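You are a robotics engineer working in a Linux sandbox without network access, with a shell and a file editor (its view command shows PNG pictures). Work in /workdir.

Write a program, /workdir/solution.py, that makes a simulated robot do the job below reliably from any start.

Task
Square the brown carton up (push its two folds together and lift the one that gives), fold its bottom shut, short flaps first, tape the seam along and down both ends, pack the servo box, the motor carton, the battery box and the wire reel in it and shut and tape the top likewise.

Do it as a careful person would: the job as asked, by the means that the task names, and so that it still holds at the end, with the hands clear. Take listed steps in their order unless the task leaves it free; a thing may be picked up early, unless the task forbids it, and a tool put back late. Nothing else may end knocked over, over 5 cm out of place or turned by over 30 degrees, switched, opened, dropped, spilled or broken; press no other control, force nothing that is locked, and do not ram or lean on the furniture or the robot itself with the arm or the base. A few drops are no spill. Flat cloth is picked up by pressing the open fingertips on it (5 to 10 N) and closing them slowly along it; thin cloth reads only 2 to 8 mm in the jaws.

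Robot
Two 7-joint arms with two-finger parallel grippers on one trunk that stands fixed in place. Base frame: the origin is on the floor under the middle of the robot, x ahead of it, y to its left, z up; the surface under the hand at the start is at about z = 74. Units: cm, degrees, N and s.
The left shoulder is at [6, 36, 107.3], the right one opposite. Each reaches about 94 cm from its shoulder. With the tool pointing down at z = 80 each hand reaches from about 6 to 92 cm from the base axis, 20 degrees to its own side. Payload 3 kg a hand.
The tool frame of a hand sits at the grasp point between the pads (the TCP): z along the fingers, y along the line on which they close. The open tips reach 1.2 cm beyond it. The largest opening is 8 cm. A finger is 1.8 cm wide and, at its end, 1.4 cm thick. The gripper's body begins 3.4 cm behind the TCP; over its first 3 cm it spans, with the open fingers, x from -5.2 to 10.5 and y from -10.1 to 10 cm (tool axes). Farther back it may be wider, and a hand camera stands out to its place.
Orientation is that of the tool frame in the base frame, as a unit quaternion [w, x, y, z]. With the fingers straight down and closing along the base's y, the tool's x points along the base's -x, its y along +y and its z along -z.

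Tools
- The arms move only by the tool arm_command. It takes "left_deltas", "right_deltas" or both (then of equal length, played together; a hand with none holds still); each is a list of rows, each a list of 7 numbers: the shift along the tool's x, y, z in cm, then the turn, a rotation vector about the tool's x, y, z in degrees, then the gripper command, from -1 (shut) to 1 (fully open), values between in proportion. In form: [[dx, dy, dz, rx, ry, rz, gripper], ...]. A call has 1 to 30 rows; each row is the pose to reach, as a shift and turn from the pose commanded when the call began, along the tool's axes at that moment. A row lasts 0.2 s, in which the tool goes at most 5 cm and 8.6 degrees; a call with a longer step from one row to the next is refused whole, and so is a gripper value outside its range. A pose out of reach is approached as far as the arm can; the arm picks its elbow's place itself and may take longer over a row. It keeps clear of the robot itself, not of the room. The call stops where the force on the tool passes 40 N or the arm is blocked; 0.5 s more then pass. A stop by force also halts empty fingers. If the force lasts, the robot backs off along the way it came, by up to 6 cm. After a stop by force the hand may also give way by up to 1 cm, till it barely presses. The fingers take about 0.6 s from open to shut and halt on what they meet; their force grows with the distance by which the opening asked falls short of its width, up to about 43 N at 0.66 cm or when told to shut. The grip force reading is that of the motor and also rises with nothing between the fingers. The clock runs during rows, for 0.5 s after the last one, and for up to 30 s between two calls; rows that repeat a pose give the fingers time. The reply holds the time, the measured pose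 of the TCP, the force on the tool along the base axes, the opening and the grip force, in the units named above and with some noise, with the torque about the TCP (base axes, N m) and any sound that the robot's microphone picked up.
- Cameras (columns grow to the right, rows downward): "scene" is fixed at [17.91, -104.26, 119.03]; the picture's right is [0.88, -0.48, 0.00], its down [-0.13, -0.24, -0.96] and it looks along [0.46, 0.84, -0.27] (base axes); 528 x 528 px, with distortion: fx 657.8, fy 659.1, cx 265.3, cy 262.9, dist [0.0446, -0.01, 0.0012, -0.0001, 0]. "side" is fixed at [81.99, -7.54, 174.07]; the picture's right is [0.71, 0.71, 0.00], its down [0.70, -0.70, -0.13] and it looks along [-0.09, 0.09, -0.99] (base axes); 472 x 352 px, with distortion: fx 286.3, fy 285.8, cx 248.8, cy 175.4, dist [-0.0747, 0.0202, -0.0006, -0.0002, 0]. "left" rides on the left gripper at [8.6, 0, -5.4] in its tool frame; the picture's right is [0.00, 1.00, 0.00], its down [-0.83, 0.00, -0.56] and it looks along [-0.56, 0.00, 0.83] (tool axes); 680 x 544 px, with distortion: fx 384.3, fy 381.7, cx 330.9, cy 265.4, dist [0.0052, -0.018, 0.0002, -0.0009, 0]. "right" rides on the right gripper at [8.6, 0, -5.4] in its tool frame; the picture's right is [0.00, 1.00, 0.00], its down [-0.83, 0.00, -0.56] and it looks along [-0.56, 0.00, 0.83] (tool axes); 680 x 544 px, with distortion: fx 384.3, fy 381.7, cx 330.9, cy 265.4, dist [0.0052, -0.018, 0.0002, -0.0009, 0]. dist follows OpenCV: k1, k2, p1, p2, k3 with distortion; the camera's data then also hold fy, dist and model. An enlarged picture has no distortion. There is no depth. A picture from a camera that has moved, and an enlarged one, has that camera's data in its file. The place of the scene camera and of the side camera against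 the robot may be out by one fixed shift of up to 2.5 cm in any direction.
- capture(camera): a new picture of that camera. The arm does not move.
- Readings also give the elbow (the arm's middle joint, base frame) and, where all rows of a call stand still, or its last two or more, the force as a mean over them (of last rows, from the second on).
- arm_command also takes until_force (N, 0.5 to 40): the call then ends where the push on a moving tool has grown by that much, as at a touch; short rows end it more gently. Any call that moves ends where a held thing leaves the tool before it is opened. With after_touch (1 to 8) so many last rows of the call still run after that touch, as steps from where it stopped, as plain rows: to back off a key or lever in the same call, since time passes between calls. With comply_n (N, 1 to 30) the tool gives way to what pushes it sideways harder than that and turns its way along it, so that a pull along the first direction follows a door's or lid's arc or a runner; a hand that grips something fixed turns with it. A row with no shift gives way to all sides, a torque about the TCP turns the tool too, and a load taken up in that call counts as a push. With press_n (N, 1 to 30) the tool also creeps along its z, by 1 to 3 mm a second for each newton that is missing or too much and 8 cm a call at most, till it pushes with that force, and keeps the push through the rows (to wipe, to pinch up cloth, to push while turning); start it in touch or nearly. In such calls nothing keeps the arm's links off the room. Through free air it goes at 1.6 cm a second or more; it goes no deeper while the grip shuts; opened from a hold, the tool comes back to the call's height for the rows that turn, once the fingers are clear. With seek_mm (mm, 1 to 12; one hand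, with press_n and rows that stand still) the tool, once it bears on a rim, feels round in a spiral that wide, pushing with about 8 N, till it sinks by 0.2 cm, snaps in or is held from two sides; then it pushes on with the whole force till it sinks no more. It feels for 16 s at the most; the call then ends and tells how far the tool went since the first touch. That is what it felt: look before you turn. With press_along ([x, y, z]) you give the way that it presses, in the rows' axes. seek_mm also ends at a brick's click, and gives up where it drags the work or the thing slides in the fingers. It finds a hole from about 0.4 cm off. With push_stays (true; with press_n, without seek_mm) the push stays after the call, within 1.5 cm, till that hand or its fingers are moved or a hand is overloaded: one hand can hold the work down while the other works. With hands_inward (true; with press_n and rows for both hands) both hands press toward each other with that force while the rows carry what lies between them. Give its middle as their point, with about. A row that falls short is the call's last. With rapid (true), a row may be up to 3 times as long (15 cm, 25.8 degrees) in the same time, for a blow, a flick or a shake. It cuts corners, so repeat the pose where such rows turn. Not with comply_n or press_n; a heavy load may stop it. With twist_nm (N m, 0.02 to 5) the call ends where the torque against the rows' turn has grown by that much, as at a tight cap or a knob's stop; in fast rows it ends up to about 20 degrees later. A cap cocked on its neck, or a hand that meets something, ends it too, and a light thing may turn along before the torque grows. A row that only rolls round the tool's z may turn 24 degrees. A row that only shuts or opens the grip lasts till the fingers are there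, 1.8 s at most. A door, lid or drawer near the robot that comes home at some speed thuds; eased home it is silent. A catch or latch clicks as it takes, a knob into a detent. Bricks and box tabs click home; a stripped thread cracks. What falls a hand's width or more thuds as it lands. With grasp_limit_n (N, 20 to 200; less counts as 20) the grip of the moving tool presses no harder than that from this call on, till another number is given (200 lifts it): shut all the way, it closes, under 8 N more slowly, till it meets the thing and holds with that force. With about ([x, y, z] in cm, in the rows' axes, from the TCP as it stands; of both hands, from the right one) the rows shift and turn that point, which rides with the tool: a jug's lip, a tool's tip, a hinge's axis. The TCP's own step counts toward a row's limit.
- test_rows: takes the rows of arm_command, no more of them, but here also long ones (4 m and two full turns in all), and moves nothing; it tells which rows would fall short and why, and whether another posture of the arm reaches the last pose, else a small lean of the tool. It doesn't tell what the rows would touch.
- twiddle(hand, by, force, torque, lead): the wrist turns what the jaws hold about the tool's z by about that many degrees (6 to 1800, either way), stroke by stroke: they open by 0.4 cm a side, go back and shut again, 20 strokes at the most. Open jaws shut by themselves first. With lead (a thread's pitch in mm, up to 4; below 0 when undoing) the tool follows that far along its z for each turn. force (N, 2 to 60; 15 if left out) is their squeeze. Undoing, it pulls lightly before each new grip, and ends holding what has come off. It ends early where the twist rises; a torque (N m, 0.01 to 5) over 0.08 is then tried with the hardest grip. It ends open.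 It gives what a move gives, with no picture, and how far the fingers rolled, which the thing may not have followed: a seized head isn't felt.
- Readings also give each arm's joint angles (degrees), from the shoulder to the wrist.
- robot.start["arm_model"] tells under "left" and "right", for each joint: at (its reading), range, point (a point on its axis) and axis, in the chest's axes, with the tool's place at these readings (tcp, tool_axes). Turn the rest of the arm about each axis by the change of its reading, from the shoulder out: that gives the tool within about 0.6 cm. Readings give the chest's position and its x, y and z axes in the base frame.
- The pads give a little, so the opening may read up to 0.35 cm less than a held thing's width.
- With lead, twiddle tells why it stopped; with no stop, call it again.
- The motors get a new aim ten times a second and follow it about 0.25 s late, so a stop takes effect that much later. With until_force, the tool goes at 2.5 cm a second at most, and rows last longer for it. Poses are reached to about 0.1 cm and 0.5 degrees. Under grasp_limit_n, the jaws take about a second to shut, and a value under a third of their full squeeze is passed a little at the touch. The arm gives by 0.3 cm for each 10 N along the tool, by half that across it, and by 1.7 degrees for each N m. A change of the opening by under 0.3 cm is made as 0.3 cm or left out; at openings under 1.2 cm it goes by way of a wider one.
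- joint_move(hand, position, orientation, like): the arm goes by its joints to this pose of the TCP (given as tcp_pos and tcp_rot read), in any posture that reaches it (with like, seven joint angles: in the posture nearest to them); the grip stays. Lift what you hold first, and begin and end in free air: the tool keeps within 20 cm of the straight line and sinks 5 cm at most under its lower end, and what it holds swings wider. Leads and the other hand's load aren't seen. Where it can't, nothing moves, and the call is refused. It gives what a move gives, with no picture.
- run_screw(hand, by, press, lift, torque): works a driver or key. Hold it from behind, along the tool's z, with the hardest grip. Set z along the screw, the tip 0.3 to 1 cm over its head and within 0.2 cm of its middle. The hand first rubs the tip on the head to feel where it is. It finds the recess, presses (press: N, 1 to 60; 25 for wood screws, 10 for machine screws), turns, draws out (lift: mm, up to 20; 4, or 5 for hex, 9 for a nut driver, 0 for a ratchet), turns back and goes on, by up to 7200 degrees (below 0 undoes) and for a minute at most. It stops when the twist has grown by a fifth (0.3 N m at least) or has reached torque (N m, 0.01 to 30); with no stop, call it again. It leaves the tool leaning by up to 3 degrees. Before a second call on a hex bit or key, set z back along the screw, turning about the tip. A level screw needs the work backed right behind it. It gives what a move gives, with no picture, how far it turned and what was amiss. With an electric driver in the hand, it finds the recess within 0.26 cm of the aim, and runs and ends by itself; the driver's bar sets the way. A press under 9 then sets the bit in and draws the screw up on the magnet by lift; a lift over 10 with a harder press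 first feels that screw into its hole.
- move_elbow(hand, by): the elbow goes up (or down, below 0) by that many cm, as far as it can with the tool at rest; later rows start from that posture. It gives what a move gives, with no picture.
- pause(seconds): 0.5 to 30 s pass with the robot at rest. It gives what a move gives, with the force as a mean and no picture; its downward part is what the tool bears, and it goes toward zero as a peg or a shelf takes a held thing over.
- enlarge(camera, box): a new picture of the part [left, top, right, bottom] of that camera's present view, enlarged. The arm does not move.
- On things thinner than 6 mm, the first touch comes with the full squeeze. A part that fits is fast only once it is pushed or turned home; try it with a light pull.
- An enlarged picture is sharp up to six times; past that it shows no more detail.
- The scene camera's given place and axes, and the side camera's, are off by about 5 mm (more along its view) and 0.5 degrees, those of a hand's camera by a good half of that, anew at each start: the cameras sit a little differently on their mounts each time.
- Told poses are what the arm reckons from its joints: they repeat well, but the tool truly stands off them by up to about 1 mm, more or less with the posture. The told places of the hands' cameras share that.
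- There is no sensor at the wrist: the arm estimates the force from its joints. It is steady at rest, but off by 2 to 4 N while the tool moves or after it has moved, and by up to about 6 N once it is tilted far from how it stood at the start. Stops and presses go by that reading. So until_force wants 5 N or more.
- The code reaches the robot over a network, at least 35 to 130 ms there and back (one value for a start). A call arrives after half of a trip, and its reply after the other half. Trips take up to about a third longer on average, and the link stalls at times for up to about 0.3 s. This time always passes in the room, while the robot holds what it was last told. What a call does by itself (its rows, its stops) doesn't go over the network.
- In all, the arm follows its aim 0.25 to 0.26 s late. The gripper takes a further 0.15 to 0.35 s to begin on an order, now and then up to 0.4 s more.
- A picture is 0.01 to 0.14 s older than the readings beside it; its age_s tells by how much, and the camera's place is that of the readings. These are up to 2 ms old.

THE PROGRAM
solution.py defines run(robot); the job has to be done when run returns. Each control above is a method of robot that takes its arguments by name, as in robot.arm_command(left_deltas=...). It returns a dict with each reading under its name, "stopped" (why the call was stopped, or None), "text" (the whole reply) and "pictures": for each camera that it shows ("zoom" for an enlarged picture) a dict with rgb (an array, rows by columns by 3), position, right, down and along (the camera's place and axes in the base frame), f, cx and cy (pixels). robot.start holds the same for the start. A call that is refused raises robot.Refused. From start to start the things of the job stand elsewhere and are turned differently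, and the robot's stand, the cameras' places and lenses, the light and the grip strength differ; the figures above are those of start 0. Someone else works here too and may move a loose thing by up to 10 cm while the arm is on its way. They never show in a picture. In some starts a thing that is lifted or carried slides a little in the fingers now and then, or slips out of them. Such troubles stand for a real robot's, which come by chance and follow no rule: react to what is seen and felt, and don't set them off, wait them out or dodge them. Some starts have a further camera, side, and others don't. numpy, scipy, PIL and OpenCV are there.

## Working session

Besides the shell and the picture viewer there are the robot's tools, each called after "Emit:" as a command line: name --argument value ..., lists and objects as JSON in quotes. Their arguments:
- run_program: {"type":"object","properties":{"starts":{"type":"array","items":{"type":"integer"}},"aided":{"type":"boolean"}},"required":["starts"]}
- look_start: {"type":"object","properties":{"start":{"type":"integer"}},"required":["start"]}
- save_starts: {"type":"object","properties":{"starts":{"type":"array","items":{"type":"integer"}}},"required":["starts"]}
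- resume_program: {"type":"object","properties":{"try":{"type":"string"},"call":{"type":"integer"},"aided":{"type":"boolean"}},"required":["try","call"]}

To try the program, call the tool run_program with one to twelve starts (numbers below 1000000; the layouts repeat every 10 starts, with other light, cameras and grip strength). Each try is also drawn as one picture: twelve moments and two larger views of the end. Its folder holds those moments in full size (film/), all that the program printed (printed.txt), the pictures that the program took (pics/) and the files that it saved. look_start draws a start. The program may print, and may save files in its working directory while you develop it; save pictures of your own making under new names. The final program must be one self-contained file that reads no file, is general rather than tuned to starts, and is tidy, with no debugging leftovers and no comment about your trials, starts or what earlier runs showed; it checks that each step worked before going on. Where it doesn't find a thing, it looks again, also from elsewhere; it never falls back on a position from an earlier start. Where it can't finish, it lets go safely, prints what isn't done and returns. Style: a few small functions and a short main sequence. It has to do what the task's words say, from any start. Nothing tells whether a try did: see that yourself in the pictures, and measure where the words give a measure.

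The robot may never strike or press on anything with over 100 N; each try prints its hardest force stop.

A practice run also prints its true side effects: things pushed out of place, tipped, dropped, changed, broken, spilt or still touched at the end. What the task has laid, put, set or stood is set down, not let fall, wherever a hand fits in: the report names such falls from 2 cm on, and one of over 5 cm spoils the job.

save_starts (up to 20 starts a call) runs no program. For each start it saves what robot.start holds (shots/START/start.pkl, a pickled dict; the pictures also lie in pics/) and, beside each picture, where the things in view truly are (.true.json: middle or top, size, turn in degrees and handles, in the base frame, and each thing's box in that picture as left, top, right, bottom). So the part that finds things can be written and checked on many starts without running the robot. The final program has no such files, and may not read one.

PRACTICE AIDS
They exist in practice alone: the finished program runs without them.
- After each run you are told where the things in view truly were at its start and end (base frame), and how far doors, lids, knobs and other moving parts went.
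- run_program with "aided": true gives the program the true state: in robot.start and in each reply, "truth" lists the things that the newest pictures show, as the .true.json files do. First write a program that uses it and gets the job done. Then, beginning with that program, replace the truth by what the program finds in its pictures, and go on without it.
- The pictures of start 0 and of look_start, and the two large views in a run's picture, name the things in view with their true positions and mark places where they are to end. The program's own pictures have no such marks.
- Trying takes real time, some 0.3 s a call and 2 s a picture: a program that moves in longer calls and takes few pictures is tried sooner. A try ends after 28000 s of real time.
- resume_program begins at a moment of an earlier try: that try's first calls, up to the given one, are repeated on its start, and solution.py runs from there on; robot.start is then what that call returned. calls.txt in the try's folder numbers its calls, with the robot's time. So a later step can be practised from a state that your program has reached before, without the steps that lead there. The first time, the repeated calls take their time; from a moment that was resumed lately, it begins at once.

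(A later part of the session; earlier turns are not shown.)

```bash
cd /workdir && wc -l dev/main.py dev/f2.py dev/wrap.py dev/harness.py && sed -n 1,330p dev/main.py
```

```text
 1027 dev/main.py
  129 dev/f2.py
  113 dev/wrap.py
   31 dev/harness.py
 1300 total
"""Squares up a flat carton, shuts and tapes its bottom, packs four parts and shuts and tapes its top.

Units are cm, degrees and N. Poses are 4 x 4 matrices. The carton's own frame has its origin in the
middle of the walls, x across the seam, y along the seam and z through the tube.
"""
from collections import namedtuple
from contextlib import suppress
from functools import partial

import cv2
import numpy as np
from numpy.linalg import inv, norm
from scipy.optimize import minimize
from scipy.spatial.transform import Rotation

X, Y, Z = np.eye(3)
HANDS = ("left", "right")
SIDES = (1, -1)
TABLE = 74.0
TRIES = 12

LONG, SHORT, CARD, FLAP = 22.0, 15.0, 0.35, 7.4
SHORT_HINGE, LONG_HINGE = 4.65, 5.1
TOP = LONG_HINGE + CARD / 2
ON_FLAPS = 12.6
WORK_X, WORK_YAW = 64.5, 70
OVERTURNED = np.diag([1.0, -1.0, -1.0, 1.0])
SHOULDER = {"left": np.array([6, 36, 107.3]), "right": np.array([6, -36, 107.3])}
POSTURE = {"left": [20, 0, 0, 100, 10, 73, -56], "right": [9, -5, 0, 106, 11, 75, -68],
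           "pinch": [20, 5, 30, 145, -110, 70, 70]}

TIP, TIP_EDGE, CAMERA = (0, 0, 1.2), (0.9, 0, 1.2), (8.6, 0, -5.4)

# Points of the tape gun as it lies on its plate, in a frame on the table with x toward its nose.
HANDLE_END, HANDLE, HUB = np.array([(-14, -1.85, 2.9), (-3.2, -1.85, 2.9), (3.7, 0.85, 5.35)])
ROLLER, NOSE = np.array([(14.15, -5.05, 2.9), (15.3, 0, 0)])
HANDLE_WIDTH, ROLL_RADIUS = 2.2, 5.35

# Hue range and range of colour strength, after white balance.
LABELLED = {"orange": (45, 80, 0.3, 9), "red": (-15, 25, 0.3, 9), "green": (130, 170, 0.2, 9), "blue": (-160, -100, 0.2, 9)}
COLOURS = {"card": (35, 90, 0.19, 0.6), "gun": (-15, 25, 0.22, 9), **LABELLED}

# The parts go in two stacks. edge: where a part's outer end lies across the carton; bed: the height it
# rests on; grip_tilt and tilt: how far the hand is tilted to take it and to set it down.
Part = namedtuple("Part", "name colour size edge bed grip_tilt tilt")
PARTS = [Part("servo box", "blue", (6.2, 4.4, 3.4), 7.3, 0.8, 10, 22),
         Part("motor carton", "green", (7.2, 4.0, 3.0), -7.4, 0.5, 18, 26),
         Part("battery box", "orange", (6.4, 3.6, 3.2), -6.8, 3.5, 10, 14),
         Part("wire reel", "red", (5.0, 5.0, 3.2), 6.5, 4.2, 10, 14)]


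class Stuck(Exception):
    """A step did not work."""


def expect(fine, trouble):
    if not fine:
        raise Stuck(trouble)


# ---------------------------------------------------------------- geometry

def rot(axis, angle):
    return Rotation.from_rotvec(np.multiply(axis, angle), degrees=True).as_matrix()


def rotvec(matrix):
    return Rotation.from_matrix(matrix[:3, :3]).as_rotvec(degrees=True)


def down(yaw):
    """Fingers straight down; at yaw 0 the camera is on the robot's side and looks ahead."""
    return rot(Z, yaw) @ np.diag([-1.0, 1.0, -1.0])


def pose(position=(0, 0, 0), turn=np.eye(3)):
    matrix = np.eye(4)
    matrix[:3, :3], matrix[:3, 3] = turn, position
    return matrix


def placed(position, turn, point):
    """The pose, turned so, whose own point lies at the position."""
    return pose(position - turn @ point, turn)


def raised(frame, height):
    return pose(height * Z) @ frame


def carried(frame, points):
    return np.asarray(points) @ frame[:3, :3].T + frame[:3, 3]


def blend(a, b, share):
    position = (1 - share) * a[:3, 3] + share * b[:3, 3]
    return pose(position, a[:3, :3] @ rot(rotvec(inv(a) @ b), share))


def apart(a, b):
    """Distance and angle between two poses."""
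    return np.array([norm(a[:3, 3] - b[:3, 3]), norm(rotvec(inv(a) @ b))])


def at_work(place, height):
    """The carton's frame when it stands at the work place with its middle at that height."""
    return pose(place + height * Z, rot(Z, WORK_YAW))


def yaw_of(frame):
    return np.degrees(np.arctan2(frame[1, 0], frame[0, 0]))


def in_reach(hand, goal, pivot=TIP):
    """The goal, leant about a point of the tool as far as it takes to bring the wrist within the arm's reach."""
    spot = carried(goal, pivot)
    axis = np.cross(spot - SHOULDER[hand], Z)
    for angle in np.arange(0, 40, 0.5):
        leant = placed(spot, rot(axis / norm(axis), angle) @ goal[:3, :3], pivot)
        x, y, z = carried(inv(leant), SHOULDER[hand])
        if np.hypot(np.hypot(x, y) - 8.8, z + 21) < 70:
            break
    return leant


# ---------------------------------------------------------------- arms

class Arms:
    """Keeps track of the commanded poses and turns way points into rows."""

    def __init__(self, robot):
        self.robot, self.now, self.sounds = robot, dict(robot.start), []
        self.aim = {hand: self.tcp(hand) for hand in HANDS}
        self.gap = dict.fromkeys(HANDS, 8.0)
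        self.camera_offset = {hand: np.zeros(3) for hand in HANDS}

    def call(self, control, **arguments):
        try:
            reply = getattr(self.robot, control)(**arguments)
        except self.robot.Refused as refusal:
            raise Stuck(f"{control} was refused: {refusal}")
        self.now.update(reply)
        self.sounds += str(reply.get("heard", "")).split(", ")
        return reply

    def tcp(self, hand):
        turn = Rotation.from_quat(np.roll(self.now[hand + "_tcp_rot"], -1))
        return pose(self.now[hand + "_tcp_pos"], turn.as_matrix())

    def force(self, hand):
        return np.array(self.now[hand + "_force"])

    def opening(self, hand):
        return self.now[hand + "_finger_gap"]

    def view(self, hand):
        return View(self.call("capture", camera=hand)["pictures"][hand], self.aim[hand][:3, :3] @ self.camera_offset[hand])

    def follow(self, hands, way, gap=None, step=4.0, turn=7.5, **options):
        """Takes the hands along a way: for each point of it, one pose a hand. Tells whether a touch ended it."""
        rows, start = [], [self.aim[hand] for hand in hands]
        for goal, opening in zip(way, np.broadcast_to(gap, len(way))):
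            goal = list(map(in_reach, hands, goal))
            count = int(max(np.max(apart(a, b) / (step, turn)) for a, b in zip(start, goal))) + 1
            rows += [[blend(a, b, (i + 1) / count) for a, b in zip(start, goal)] + [opening] for i in range(count)]
            start = goal
        return any(self.play(hands, rows[i:i + 30], options) for i in range(0, len(rows), 30))

    def play(self, hands, rows, options):
        deltas = {hand + "_deltas": [] for hand in hands}
        for *goals, opening in rows:
            for hand, goal in zip(hands, goals):
                self.gap[hand] = self.gap[hand] if opening is None else min(opening, 8)
                shift = inv(self.aim[hand]) @ goal
                deltas[hand + "_deltas"].append(np.r_[shift[:3, 3], rotvec(shift), self.gap[hand] / 4 - 1].tolist())
        reply = self.call("arm_command", **deltas, **options)
        cut_short = reply["stopped"] or "out of reach" in reply["text"]
        for hand, goal in zip(hands, rows[-1]):
            distance = apart(goal, self.tcp(hand))[0]
            astray = distance > 0.3 + 0.08 * norm(self.force(hand))
            self.aim[hand] = self.tcp(hand) if cut_short or astray else goal
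        if reply["stopped"]:
            expect("until_force" in options, reply["stopped"])
            return True
        expect(all(apart(goal, self.aim[hand])[0] < 2 for hand, goal in zip(hands, rows[-1])), "a pose is out of reach")
        return False

    def both(self, *way, **options):
        return self.follow(HANDS, way, **options)

    def move(self, hand, *way, **options):
        return self.follow([hand], [[goal] for goal in way], **options)

    def grip(self, hand, gap, **options):
        self.move(hand, self.aim[hand], gap=gap, **options)

    def settle(self, hand, goal, posture):
        """Goes to the goal by the joints, to end in a known posture."""
        quaternion = np.roll(Rotation.from_matrix(goal[:3, :3]).as_quat(), 1)
        self.call("joint_move", hand=hand, position=goal[:3, 3].tolist(), orientation=quaternion.tolist(), like=posture)
        self.aim[hand] = goal

    def swing(self, hand):
        """Swings the elbow to the right while the hand stays: the left one off the wall, the right one off the left arm."""
        joints, angle = self.now[hand + "_joint angles"], 42 if hand == "left" else -42
        self.settle(hand, self.aim[hand], [angle, joints[1], -angle, *joints[3:]])


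# ---------------------------------------------------------------- seeing

class View:
    """A picture of a hand camera, white-balanced and split into hue and colour strength."""

    def __init__(self, picture, offset):
        lens = np.array([[picture["f"], 0, picture["cx"]], [0, picture.get("fy", picture["f"]), picture["cy"]], [0, 0, 1]])
        rgb = cv2.undistort(picture["rgb"], lens, np.array(picture.get("dist", np.zeros(5))))
        red, green, blue = cv2.split(np.log(cv2.GaussianBlur(np.float32(rgb), (0, 0), 1) + 8))
        tint = red - green + 1j * (green - blue)
        grey = abs(tint) < 0.22
        tint -= np.median(tint.real[grey]) + 1j * np.median(tint.imag[grey])
        self.hue, self.strength, self.brightness = np.angle(tint, deg=True), abs(tint), green
        self.eye = picture["position"] + offset
        self.matrix = lens @ np.array([picture["right"], picture["down"], picture["along"]])

    def mask(self, colour):
        low, high, weak, strong = COLOURS[colour]
        return (low < self.hue) & (self.hue < high) & (weak < self.strength) & (self.strength < strong)

    def evidence(self, colour, solids):
        """1 where the colour shows, less on what may be a white label, 0 on what may hide the carton, -1 elsewhere."""
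        coloured = self.strength > 0.3
        behind = self.brightness[(cv2.dilate(self.outline(solids), np.ones((51, 51))) > 0) & ~coloured]
        white = self.brightness > (np.percentile(behind, 40) + 0.38 if colour in LABELLED and behind.size else np.inf)
        return np.float32(np.select([self.mask(colour), white, coloured & (colour == "card")], [1, 0.3, 0], -1))

    def pixels(self, points):
        rays = (points - self.eye) @ self.matrix.T
        return rays[..., :2] / np.maximum(rays[..., 2:], 1)

    def outline(self, solids):
        """The pixels that these convex solids cover."""
        image = np.zeros(self.hue.shape, np.uint8)
        for solid in solids:
            cv2.fillConvexPoly(image, cv2.convexHull(np.int32(16 * self.pixels(solid))), 1, shift=4)
        return image

    def blob(self, colour, spot, radius):
        """The points, at the height of the spot, of the largest patch of the colour around it."""
        mask = self.mask(colour) if colour == "card" else self.mask(colour) & ~self.mask("card")
        mask = cv2.morphologyEx(np.uint8(mask), cv2.MORPH_OPEN, np.ones((3, 3)))
        _, labels = cv2.connectedComponents(cv2.dilate(mask, np.ones((11, 11))))
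        rays = np.column_stack([columns, rows, np.ones_like(rows)]) @ inv(self.matrix).T
        points = self.eye + rays * (spot[2] - self.eye[2]) / np.minimum(rays[:, 2:], -1e-3)
        near = norm(points - spot, axis=1) < radius
        labels = labels[rows, columns]
        return points[near & (labels == np.bincount(labels[near], minlength=1).argmax())]


def fit(views, colour, shape, guesses, steps):
    """Finds the numbers for which shape(*numbers) covers the colour best. Returns them and the overlap, 0 to 1."""
    evidence = [view.evidence(colour, shape(*guesses[0])) for view in views]
    smooth = [cv2.GaussianBlur(image, (0, 0), 1.5) for image in evidence]

    def misfit(scaled):
        solids = shape(*scaled * steps)
        return -sum(cv2.sumElems(image * view.outline(solids))[0] for view, image in zip(views, smooth))

    best = min(np.divide(guesses, steps), key=misfit)
    for size in (2, -1, 0.5):
        for axis in np.eye(len(steps)):
            best = min((best + jump * axis for jump in (0, -1, 1, -3, 3, -6, 6)), key=misfit)
        simplex = best + size * np.eye(len(steps) + 1, len(steps), -1)
        best = minimize(misfit, best, method="Nelder-Mead",
                        options={"initial_simplex": simplex, "xatol": 0.03, "fatol": np.inf}).x
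    shared = either = 1
    for view, image in zip(views, evidence):
        inside = view.outline(shape(*best * steps))
        around = cv2.dilate(inside, np.ones((31, 31))) > inside
        shared += np.sum((image > 0) & (inside > 0))
        either += np.sum((image != 0) & (inside > 0)) + np.sum((image > 0) & around)
    return best * steps, shared / (either + 200)


def block(size, middle=(0, 0, 0)):
    return middle + np.array([(x, y, z) for x in SIDES for y in SIDES for z in SIDES]) * size / 2


def drum(size, middle=(0, 0, 0)):
    ring = np.exp(2j * np.pi * np.arange(24) / 24)
    return middle + np.array([(p.real, p.imag, z) for p in ring for z in SIDES]) * size / 2


def carton_shape(corner, lower=0, shorts=0, left=0, right=0):
    """The carton's twelve panels, given the angle of its corners and how far the lower and the upper flaps are folded in."""
    along, across = LONG / 2 * Y, SHORT / 2 * rot(Z, corner - 90) @ X
    walls = [(along, -across, SHORT_HINGE, shorts), (-along, across, SHORT_HINGE, shorts),
             (across, along, LONG_HINGE, left), (-across, -along, LONG_HINGE, right)]
    panels, low = [], np.radians(lower)
    for middle, edge, hinge, high in walls:
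        out, high = np.cross(edge, Z) / norm(edge), np.radians(high)
        profile = middle + out * CARD / 2 + [-hinge * Z - FLAP * (np.cos(low) * Z + np.sin(low) * out), -hinge * Z,
                                             hinge * Z, hinge * Z + FLAP * (np.cos(high) * Z - np.sin(high) * out)]
        for i, inset in enumerate((0.5, 0, 0.5)):
            half = edge * (1 - inset / norm(edge))
            panels.append(np.vstack([profile[i:i + 2] + half, profile[i:i + 2] - half]))
    return np.array(panels)


def viewpoint(hand, target, distance, tilt, yaw=75):
    """A pose in which the hand's camera, facing inward, has the target in the clear upper part of its picture."""
    focus = CAMERA + distance * rot(Y, -21) @ Z
    return in_reach(hand, placed(target, down(-yaw if hand == "left" else yaw) @ rot(Y, tilt), focus), focus)


# ---------------------------------------------------------------- finding

Carton = namedtuple("Carton", "frame corner shorts longs views")


def rest(arms, place):
    """Takes the hands to where their cameras see the place from both sides."""
    homes = [viewpoint(hand, place + 8 * Z, 51, -12) for hand in HANDS]
    if any(apart(home, arms.aim[hand]).max() > 0.01 for hand, home in zip(HANDS, homes)):
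        arms.both(homes, gap=8)
        for hand, home in zip(HANDS, homes):
            arms.settle(hand, home, POSTURE[hand])


def find_carton(arms, place, shape, guesses, steps):
```

```bash
cd /workdir && sed -n 330,700p dev/main.py
```

```text
def find_carton(arms, place, shape, guesses, steps):
    """Fits shape(x, y, ...) to the carton; where it does not fit, looks again from elsewhere."""
    for shift in (0, 10, -10):
        spot = place + shift * Y
        rest(arms, spot)
        views = [arms.view(hand) for hand in HANDS]
        points = np.vstack([view.blob("card", spot + 6 * Z, 32) for view in views])
        if len(points) > 5000:
            x, y, _ = points.mean(axis=0)
            numbers, overlap = fit(views, "card", shape, [(x, y, *guess) for guess in guesses], (1, 1, *steps))
            if overlap > 0.88:
                return numbers, views
    raise Stuck("the carton is not seen lying or standing as it should")


def on_long_wall(corner):
    """The carton's frame when it lies flat or open, in a frame on the table under its middle, x along the tube."""
    return pose((CARD + SHORT / 2 * abs(np.sin(np.radians(corner)))) * Z, rot(Y, -90))


def lying_shape(corner):
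    return carried(on_long_wall(corner), carton_shape(corner))


def find_lying(arms, place):
    def shape(x, y, yaw, corner):
        return carried(pose((x, y, TABLE), rot(Z, yaw)), lying_shape(corner))

    guesses = [(yaw, corner) for yaw in range(-30, 31, 15) for corner in (3, 45, 90)]
    (x, y, yaw, corner), views = find_carton(arms, place, shape, guesses, (3, 4))
    return Carton(pose((x, y, TABLE), rot(Z, yaw)), corner, 0, 0, views)


def find_standing(arms, place, height):
    """The carton upright with its middle at that height: on its open flaps, or on its shut bottom."""
    def shape(x, y, yaw, corner, *upper):
        frame = pose((x, y, TABLE + height), rot(Z, yaw))
        return carried(frame, carton_shape(corner, 0 if height == ON_FLAPS else 90, *np.minimum(upper, 90)))

    flaps = [(0, 0), (80, 0), (80, 50), (-15, -65), (80, -65)]
    guesses = [(WORK_YAW + yaw, 90, shorts, longs, longs) for yaw in range(-80, 81, 20) for shorts, longs in flaps]
    (x, y, yaw, corner, shorts, *longs), views = find_carton(arms, place, shape, guesses, (3, 3, 8, 8, 8))
    return Carton(pose((x, y, TABLE + height), rot(Z, yaw)), corner, shorts, longs, views)


def fit_form(view, colour, solids, middle):
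    """Fits solids that lie on the table, one of them near the middle. Returns their frame and the overlap."""
    def frame(x, y, turn):
        return pose((x, y, TABLE), rot(Z, turn))

    guesses = [(*(middle - rot(Z, turn) @ solid.mean(axis=0))[:2], turn) for solid in solids for turn in range(-180, 180, 10)]
    numbers, overlap = fit([view], colour, lambda *at: [carried(frame(*at), solid) for solid in solids], guesses, (0.5, 0.5, 5))
    return frame(*numbers), overlap


def find_thing(arms, hand, name, colour, forms, spots, distance):
    """Searches round the spots in turn and takes a last look from right above the thing.

    The forms pair each way of lying, the usual one first, with the solids that then show. Returns the frame and the way.
    """
    for spot in spots:
        for height in (45, distance, distance, distance):
            target = np.array([*spot, TABLE + 2.5])
            arms.move(hand, viewpoint(hand, target, height, 17), gap=8)
            view = arms.view(hand)
            points = view.blob(colour, target, height / 2)
            if len(points) < 100:
                break
            fits = [(*fit_form(view, colour, solids, points.mean(axis=0)), way, solids) for way, solids in forms]
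            frame, overlap, way, solids = max(fits, key=lambda found: found[1] + 0.08 * (found is fits[0]))
            spot = np.mean([carried(frame, solid).mean(axis=0) for solid in solids], axis=0)[:2]
            if height == distance and overlap > 0.6 and norm(spot - target[:2]) < 2.5:
                return frame, way
    raise Stuck(f"the {name} is not found")


def shift_of(arms, hands, colour, solids, frame):
    """How far a thing now shows from where it was found."""
    def shape(x, y):
        return [carried(frame, solid) + (x, y, 0) for solid in solids]

    shift, overlap = fit([arms.view(hand) for hand in hands], colour, shape, [(0, 0)], (0.4, 0.4))
    expect(overlap > 0.4, "a thing is no longer where it was found")
    return shift


def calibrate(arms, hand, colour, solids, frame, distance):
    """Looks at a thing from two sides, which shows how far the camera sits off its told place."""
    shifts, turns = [], []
    for yaw in (60, 180):
        arms.move(hand, viewpoint(hand, frame[:3, 3] + 2.5 * Z, distance, 17, yaw))
        shifts.append(shift_of(arms, [hand], colour, solids, frame))
        turns.append(arms.aim[hand][:2, :2])
    offset = np.linalg.solve(turns[0] - turns[1], shifts[1] - shifts[0])
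    expect(norm(offset) < 1.3, "two looks at a thing disagree")
    arms.camera_offset[hand][:2] += offset


def gun_solids():
    """The red pieces of the tape gun: its handle and its hub."""
    return [block((13, 2.1, 3.1), (-8.8, -1.85, 2.9)), drum((7.3, 7.3, 0), HUB)]


def find_gun(arms):
    """Returns the gun's frame and its face: 1 on its plate, -1 with the plate on top, 0 standing on its roll."""
    handle, hub = gun_solids()
    edge = placed((HUB[0], 0, ROLL_RADIUS), rot(Y, -21) @ rot(X, -90), (*HUB[:2], HANDLE[2]))
    forms = [(1, [handle, hub]), (-1, [block((11, 2.1, 3.1), (-9.8, 1.85, 2.3)), hub[hub[:, 1] > 2.3] * (1, -1, 1)]),
             (0, [carried(edge, handle)]), (0, [carried(edge, handle), carried(edge, hub)])]
    return find_thing(arms, "right", "tape gun", "gun", forms, [(72, -38), (66, -55), (68, -22), (86, -22)], 32)


def part_solids(size):
    return [(drum if size[0] == size[1] else block)(size, (0, 0, 0.4 + size[2] / 2))]


def find_part(arms, part):
    """Returns the part's frame and its length, width and height as it lies."""
    a, b, c = part.size
    forms = [(size, part_solids(size)) for size in ((a, b, c), (a, c, b), (b, c, a))]
    return find_thing(arms, "left", part.name, part.colour, forms, [(74, 32), (64, 28), (74, 12), (62, 14)], 22)


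def survey(arms):
    """Calibrates the hand cameras. Returns a work place with room between the tape gun and the parts, and the gun's frame."""
    gun, _ = find_gun(arms)
    calibrate(arms, "right", "gun", gun_solids(), gun, 32)
    frame, size, part = min(((*find_part(arms, part), part) for part in PARTS), key=lambda found: found[0][1, 3])
    arms.swing("left")
    calibrate(arms, "left", part.colour, part_solids(size), frame, 22)
    return np.array([WORK_X, min(max(-6, gun[1, 3] + 30), frame[1, 3] - 29.5), TABLE]), gun


# ---------------------------------------------------------------- squaring the carton up

def bring(arms, place):
    """Slides the flat carton to the place under the fingertips of both hands."""
    def hands(frame, lift):
        return [frame @ placed((-1, y, z + lift), down(0), TIP) for y, z in ((15.2, 0.55), (-8, 0.8))]

    carton, goal = find_lying(arms, place), pose(place - 3 * X)
    if carton.corner > 15 or all(apart(carton.frame, goal) < (1.5, 5)):
        return True
    arms.both(hands(carton.frame, 12), hands(carton.frame, 2), gap=3)
    arms.both(*[hands(blend(carton.frame, goal, share), 0) for share in np.linspace(0, 1, 6)], step=0.6)
    arms.both(hands(goal, 12))


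def drawn_in(corner):
    """Where the middle of the lower long wall is kept while the carton opens."""
    return np.interp(corner, (20, 75), (SHORT / 2, 0))


def on_folds(frame, corner, squeeze, rock=None, lift=None):
    """Both hands with a fingertip's edge in the two folds, when the carton is open by that corner angle.

    The carton is rocked up about the lower crease between the folds and drawn to the right as it opens.
    """
    rock = np.interp(corner, (30, 90, 145), (0, 30, 42)) if rock is None else rock
    lift = np.interp(corner, (8, 30), (0.1, 0.8)) if lift is None else lift
    crease = np.array([0, drawn_in(corner) - LONG / 2, CARD + lift])
    left, right = crease + LONG * rot(X, rock) @ Y, crease - SHORT * rot(X, rock - corner) @ Y
    inward = squeeze * (right - left) / norm(right - left)
    left_tilt = np.interp(corner - rock, (8, 45, 60, 103), (10, 25, 38, 75))
    right_tilt = np.interp(corner, (2, 10, 60), (12, 20, 35))
    return [frame @ placed(left + inward, rot(X, -left_tilt) @ down(90), TIP_EDGE),
            frame @ placed(right - inward, rot(X, right_tilt) @ down(-90), TIP_EDGE)]


def square_up(arms, place):
    """Pushes the two folds together, lifts the right one and bends the creases past square until they stay."""
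    def squeeze(corner):
        return np.interp(corner, (10, 30, 90), (0.9, 0.55, 0.35))

    def opened(corners):
        return [on_folds(frame, corner, squeeze(corner)) for corner in corners]

    carton = find_lying(arms, place)
    if abs(carton.corner - 90) < 20:
        return True
    start = carton.corner if carton.corner > 8 else 1.25
    frame = carton.frame @ pose((SHORT / 2 * np.cos(np.radians(start)) - drawn_in(start)) * Y)
    beside = on_folds(frame, start, -0.8, 0, 0.1)
    arms.both([raised(hand, 12) for hand in beside], gap=4)
    arms.swing("left")
    arms.both([raised(hand, 3) for hand in beside])
    expect(norm(shift_of(arms, HANDS, "card", lying_shape(start), carton.frame)) < 1.2, "the carton has been moved")
    arms.both(beside, step=0.6)
    arms.both(on_folds(frame, start, squeeze(start), 0, 0.1), step=0.3)
    corners = np.linspace(start, 132, 23)
    arms.both(*opened(corners[1:3]), step=1)
    expect((arms.force("left") - arms.force("right")) @ frame[:3, 1] > 8, "the fingers have slipped off the folds")
    arms.both(*opened(corners[3:]), step=1)
    arms.call("pause", seconds=15)
    way_back = zip(np.interp(range(11), (0, 5, 10), (105, 105, 88)), np.interp(range(11), (0, 5, 10), (33, 15, 6)))
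    arms.both(*opened(np.linspace(132, 105, 6)[1:]), *[on_folds(frame, a, 0.3, rock, 0.2) for a, rock in way_back], step=0.8)
    left, right = arms.aim["left"], arms.aim["right"]
    clear = [pose(frame[:3, :3] @ (0, 2.5, 0)) @ left, pose(frame[:3, :3] @ (0, -2, 1.5)) @ right]
    arms.both(clear, step=0.6)
    arms.both([pose(clear[0][:3, 3] + (0, 3, 26), down(60)), pose(clear[1][:3, 3] + (0, -3, 14), down(-60))])


def carry_by_flap(arms, start, way, corner):
    """Pinches the long flap at the open end, takes the tube from its frame along the way and sets it down."""
    expect(abs(corner - 90) < 25, "the tube is not square")
    pinch = pose(SHORT / 2 * rot(Z, corner - 90) @ X + (CARD / 2, 0, 10.4), down(90))
    before = start @ pinch @ pose(-6 * Z)
    arms.move("left", pose((56, 30, TABLE + 40), down(-45)))
    arms.settle("right", raised(before, 15), POSTURE["right" if start[2, 2] > 0.5 else "pinch"])
    arms.move("right", before, gap=4)
    arms.move("right", start @ pinch, step=2)
    arms.grip("right", 0, grasp_limit_n=200)
    expect(0.05 < arms.opening("right") < 0.8, "the flap is not in the fingers")
    arms.move("right", *[frame @ pinch for frame in (raised(start, 2), *way)], step=2, turn=6)
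    arms.move("right", raised(arms.aim["right"], -2.3), until_force=5)
    arms.grip("right", 4)
    arms.move("right", raised(arms.aim["right"], 9))


def stand_up(arms, place):
    """Stands the tube on its top flaps at the place; one that has slipped on the way may stand already."""
    shares, upright = np.linspace(0, 1, 9), pose(place + ON_FLAPS * Z)
    goal = upright @ pose(turn=rot(Z, WORK_YAW - 180))
    try:
        tube = find_lying(arms, place)
        start = tube.frame @ on_long_wall(tube.corner)
        way = [raised(blend(start, upright, s), 7 * np.sin(np.pi * (0.85 * s + 0.1)) + 2 * s) for s in shares]
    except Stuck:
        tube = find_standing(arms, place, ON_FLAPS)
        start = upright = pose(tube.frame[:3, 3], rot(Z, (yaw_of(tube.frame) + 170) % 180 - 170))
        way = []
    carry_by_flap(arms, start, way + [raised(blend(upright, goal, s), 2) for s in shares], tube.corner)
    frame = find_standing(arms, place, ON_FLAPS).frame
    expect(norm(frame[:2, 3] - place[:2]) < 3 and abs(yaw_of(frame) - WORK_YAW) < 10, "the tube is not at its place")
    return True


# ---------------------------------------------------------------- folding

def on_flap(out, angle, radius, off):
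    """A point at that radius on the upper flap that faces out, folded in by the angle, and so far off its outside."""
    half, hinge = (LONG / 2, SHORT_HINGE) if out[1] else (SHORT / 2, LONG_HINGE)
    sine, cosine = np.sin(np.radians(angle)), np.cos(np.radians(angle))
    return out * (half + CARD / 2 - radius * sine + off * cosine) + Z * (hinge + radius * cosine + off * sine)


def at_shorts(frame, angle, radius, off, gap):
    """Both hands with their inner finger at a short flap each."""
    tilt = np.interp(angle, (30, 70), (0, 8))
    return [frame @ placed(on_flap(side * Y, angle, radius, off), rot(X, -side * tilt) @ down(90 + 90 * side),
                           (0, gap / 2 + 0.7, 0.5)) for side in SIDES]


def over_shorts(arms, left, right, gap):
    """Brings the hands over the short flaps, where the left wrist stands beside the right forearm."""
    arms.move("right", right, gap=gap)
    arms.swing("right")
    arms.move("left", left, gap=gap)


def fold_shorts(arms, carton):
    """Bends the short flaps far in, so that they spring back to level."""
    def gap(angle):
        return np.interp(angle, (-15, 60), (2, 8))

    def hands(angle, lift=0):
        radius = np.interp(angle, (-50, -15, 40, 110, 148), (7.5, 5.5, 5.5, 4.2, 3.6))
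        return at_shorts(raised(carton.frame, lift), angle, radius, 0.95, gap(angle))

    angles = np.linspace(min(carton.shorts, 0) - 15, 148, 19)
    over_shorts(arms, *hands(angles[0], 8), 2)
    arms.both(hands(angles[0]))
    arms.both(*map(hands, angles), gap=gap(angles), step=1.2)
    arms.call("pause", seconds=8)
    arms.both(*map(hands, np.linspace(148, 70, 5)), hands(70, 10), step=2)


def spread_shorts(arms, place):
    """Bends the short top flaps outward, out of the way of the wrist."""
    def hands(angle, lift=0):
        return at_shorts(raised(carton.frame, lift), angle, 6, -0.95, 8)

    carton = find_standing(arms, place, TOP)
    if carton.shorts < -12:
        return True
    over_shorts(arms, *hands(10, 8), 8)
    arms.both(hands(10), step=2)
    arms.both(*map(hands, np.linspace(10, -64, 9)), step=1.2)
    arms.call("pause", seconds=4)
    arms.both(*map(hands, (-45, -25, -5)), hands(-5, 8), step=2)


def at_long(frame, side, point, tilt):
    """A hand, camera outward and tilted so, with its fingertips at the point, mirrored to its own side."""
    return frame @ placed(point * (side, 1, 1), rot(Y, side * tilt) @ down(90 + 90 * side), (0, 0, 0.3))


def fold_longs(arms, carton):
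    """Folds both long flaps down and holds them there, so that they spring back only to a low roof.

    Spread flaps would shove the light carton about, so the left one goes first and then holds it down.
    """
    def hands(angles, shift=0):
        return [at_long(carton.frame, side, on_flap(X, a, np.interp(a, (-70, -40, 30, 80), (7.5, 6, 6, 4.6)), 1.2) + shift,
                        np.interp(a, (-60, -12, 0, 70), (28, 8, 8, 28))) for side, a in zip(SIDES, angles)]

    start = np.full(2, min(*carton.longs, 0) - 14)
    stages = [(-15, -22), (30, -22), (60, -35), (85, -50), (97, -50), (97, 70)] if start[0] < -45 else []
    stages = [start, *stages, (93, 93)]
    arms.both(hands(start, 3 * X + 9 * Z), hands(start), gap=5)
    for a, b in zip(stages, stages[1:]):
        arms.both(*map(hands, np.linspace(a, b, int(np.abs(np.subtract(a, b)).max() / 8) + 2)[1:]), step=1.2)
    arms.call("pause", seconds=8)
    arms.both(*[hands((a, a)) for a in (70, 50, 30)], hands((20, 20), 8 * (X + Z)), step=2)


def fold_shut(arms, place, height):
    """Folds the upper flaps, the short ones first; the long ones would jam on a short one that stays too high."""
    before = find_standing(arms, place, height)
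    if np.mean(before.longs) > 32:
        return True
    fold_shorts(arms, before)
    carton = find_standing(arms, place, height)
    slid = (inv(before.frame) @ carton.frame)[1, 3]
    expect(carton.shorts > 20 and abs(slid) < 0.55, "the short flaps are not folded evenly")
    fold_longs(arms, carton)


def spread_longs(arms, place):
    """Bends the long top flaps outward, so that a hand can go down into the carton."""
    def hands(angle, radius, lift=0):
        point = on_flap(X, angle, radius, -1.2) + lift * Z
        return [at_long(carton.frame, side, point, np.interp(angle, (-90, 0), (-5, 12))) for side in SIDES]

    carton = find_standing(arms, place, TOP)
    if max(carton.longs) < -55:
        return True
    arms.both(hands(8, 6.3, 9), gap=5)
    arms.both(hands(8, 6.3), step=2)
    arms.both(*[hands(a, np.interp(a, (-80, -20), (5.5, 6.3))) for a in np.linspace(8, -116, 15)], step=1.2)
    arms.call("pause", seconds=5)
    arms.both(*[hands(a, 5.5) for a in (-90, -65, -40)], hands(-40, 5.5, 10), step=2)


# ---------------------------------------------------------------- moving the carton

def on_walls(frame, tilt, across, lift=0):
    """Both hands pointing at the long walls, their fingertips so far across from the carton's middle."""
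    edge = 0.9 * np.sign(tilt)
    return [raised(frame @ placed((side * across, 0, -edge - 1), np.column_stack([-Z, -side * Y, -side * X])
                                  @ rot(Y, -tilt), (edge, 0, 1.2)), lift) for side in SIDES]


def leave_walls(arms, frame, place):
    arms.both(on_walls(frame, 13, 10, 0.2), step=1)
    arms.both(on_walls(frame, 60, 18, 19), [pose((*place[:2] + (-4, 22 * side), TABLE + 40), down(0)) for side in SIDES])


def turn_over(arms, place):
    """Takes the carton by its long walls between the fingertips of both hands and rolls it onto its bottom."""
    def rolled(share):
        aloft = blend(raised(start, 6.5), at_work(place, ON_FLAPS + 6.5), share)
        return on_walls(aloft @ pose(turn=rot(X, 180 * share)), 26 * share - 13, 7.2)

    start, end = find_standing(arms, place, ON_FLAPS).frame, at_work(place, TOP) @ OVERTURNED
    arms.both(on_walls(start, -60, 20, 14), gap=8)
    arms.swing("left")
    arms.both(on_walls(start, -28, 11), on_walls(start, -13, 9.3))
    arms.both(on_walls(start, -13, 7.2), step=0.5)
    arms.both(rolled(0), step=1.5)
    arms.both(*[rolled(share) for share in np.linspace(0, 1, 25)])
```

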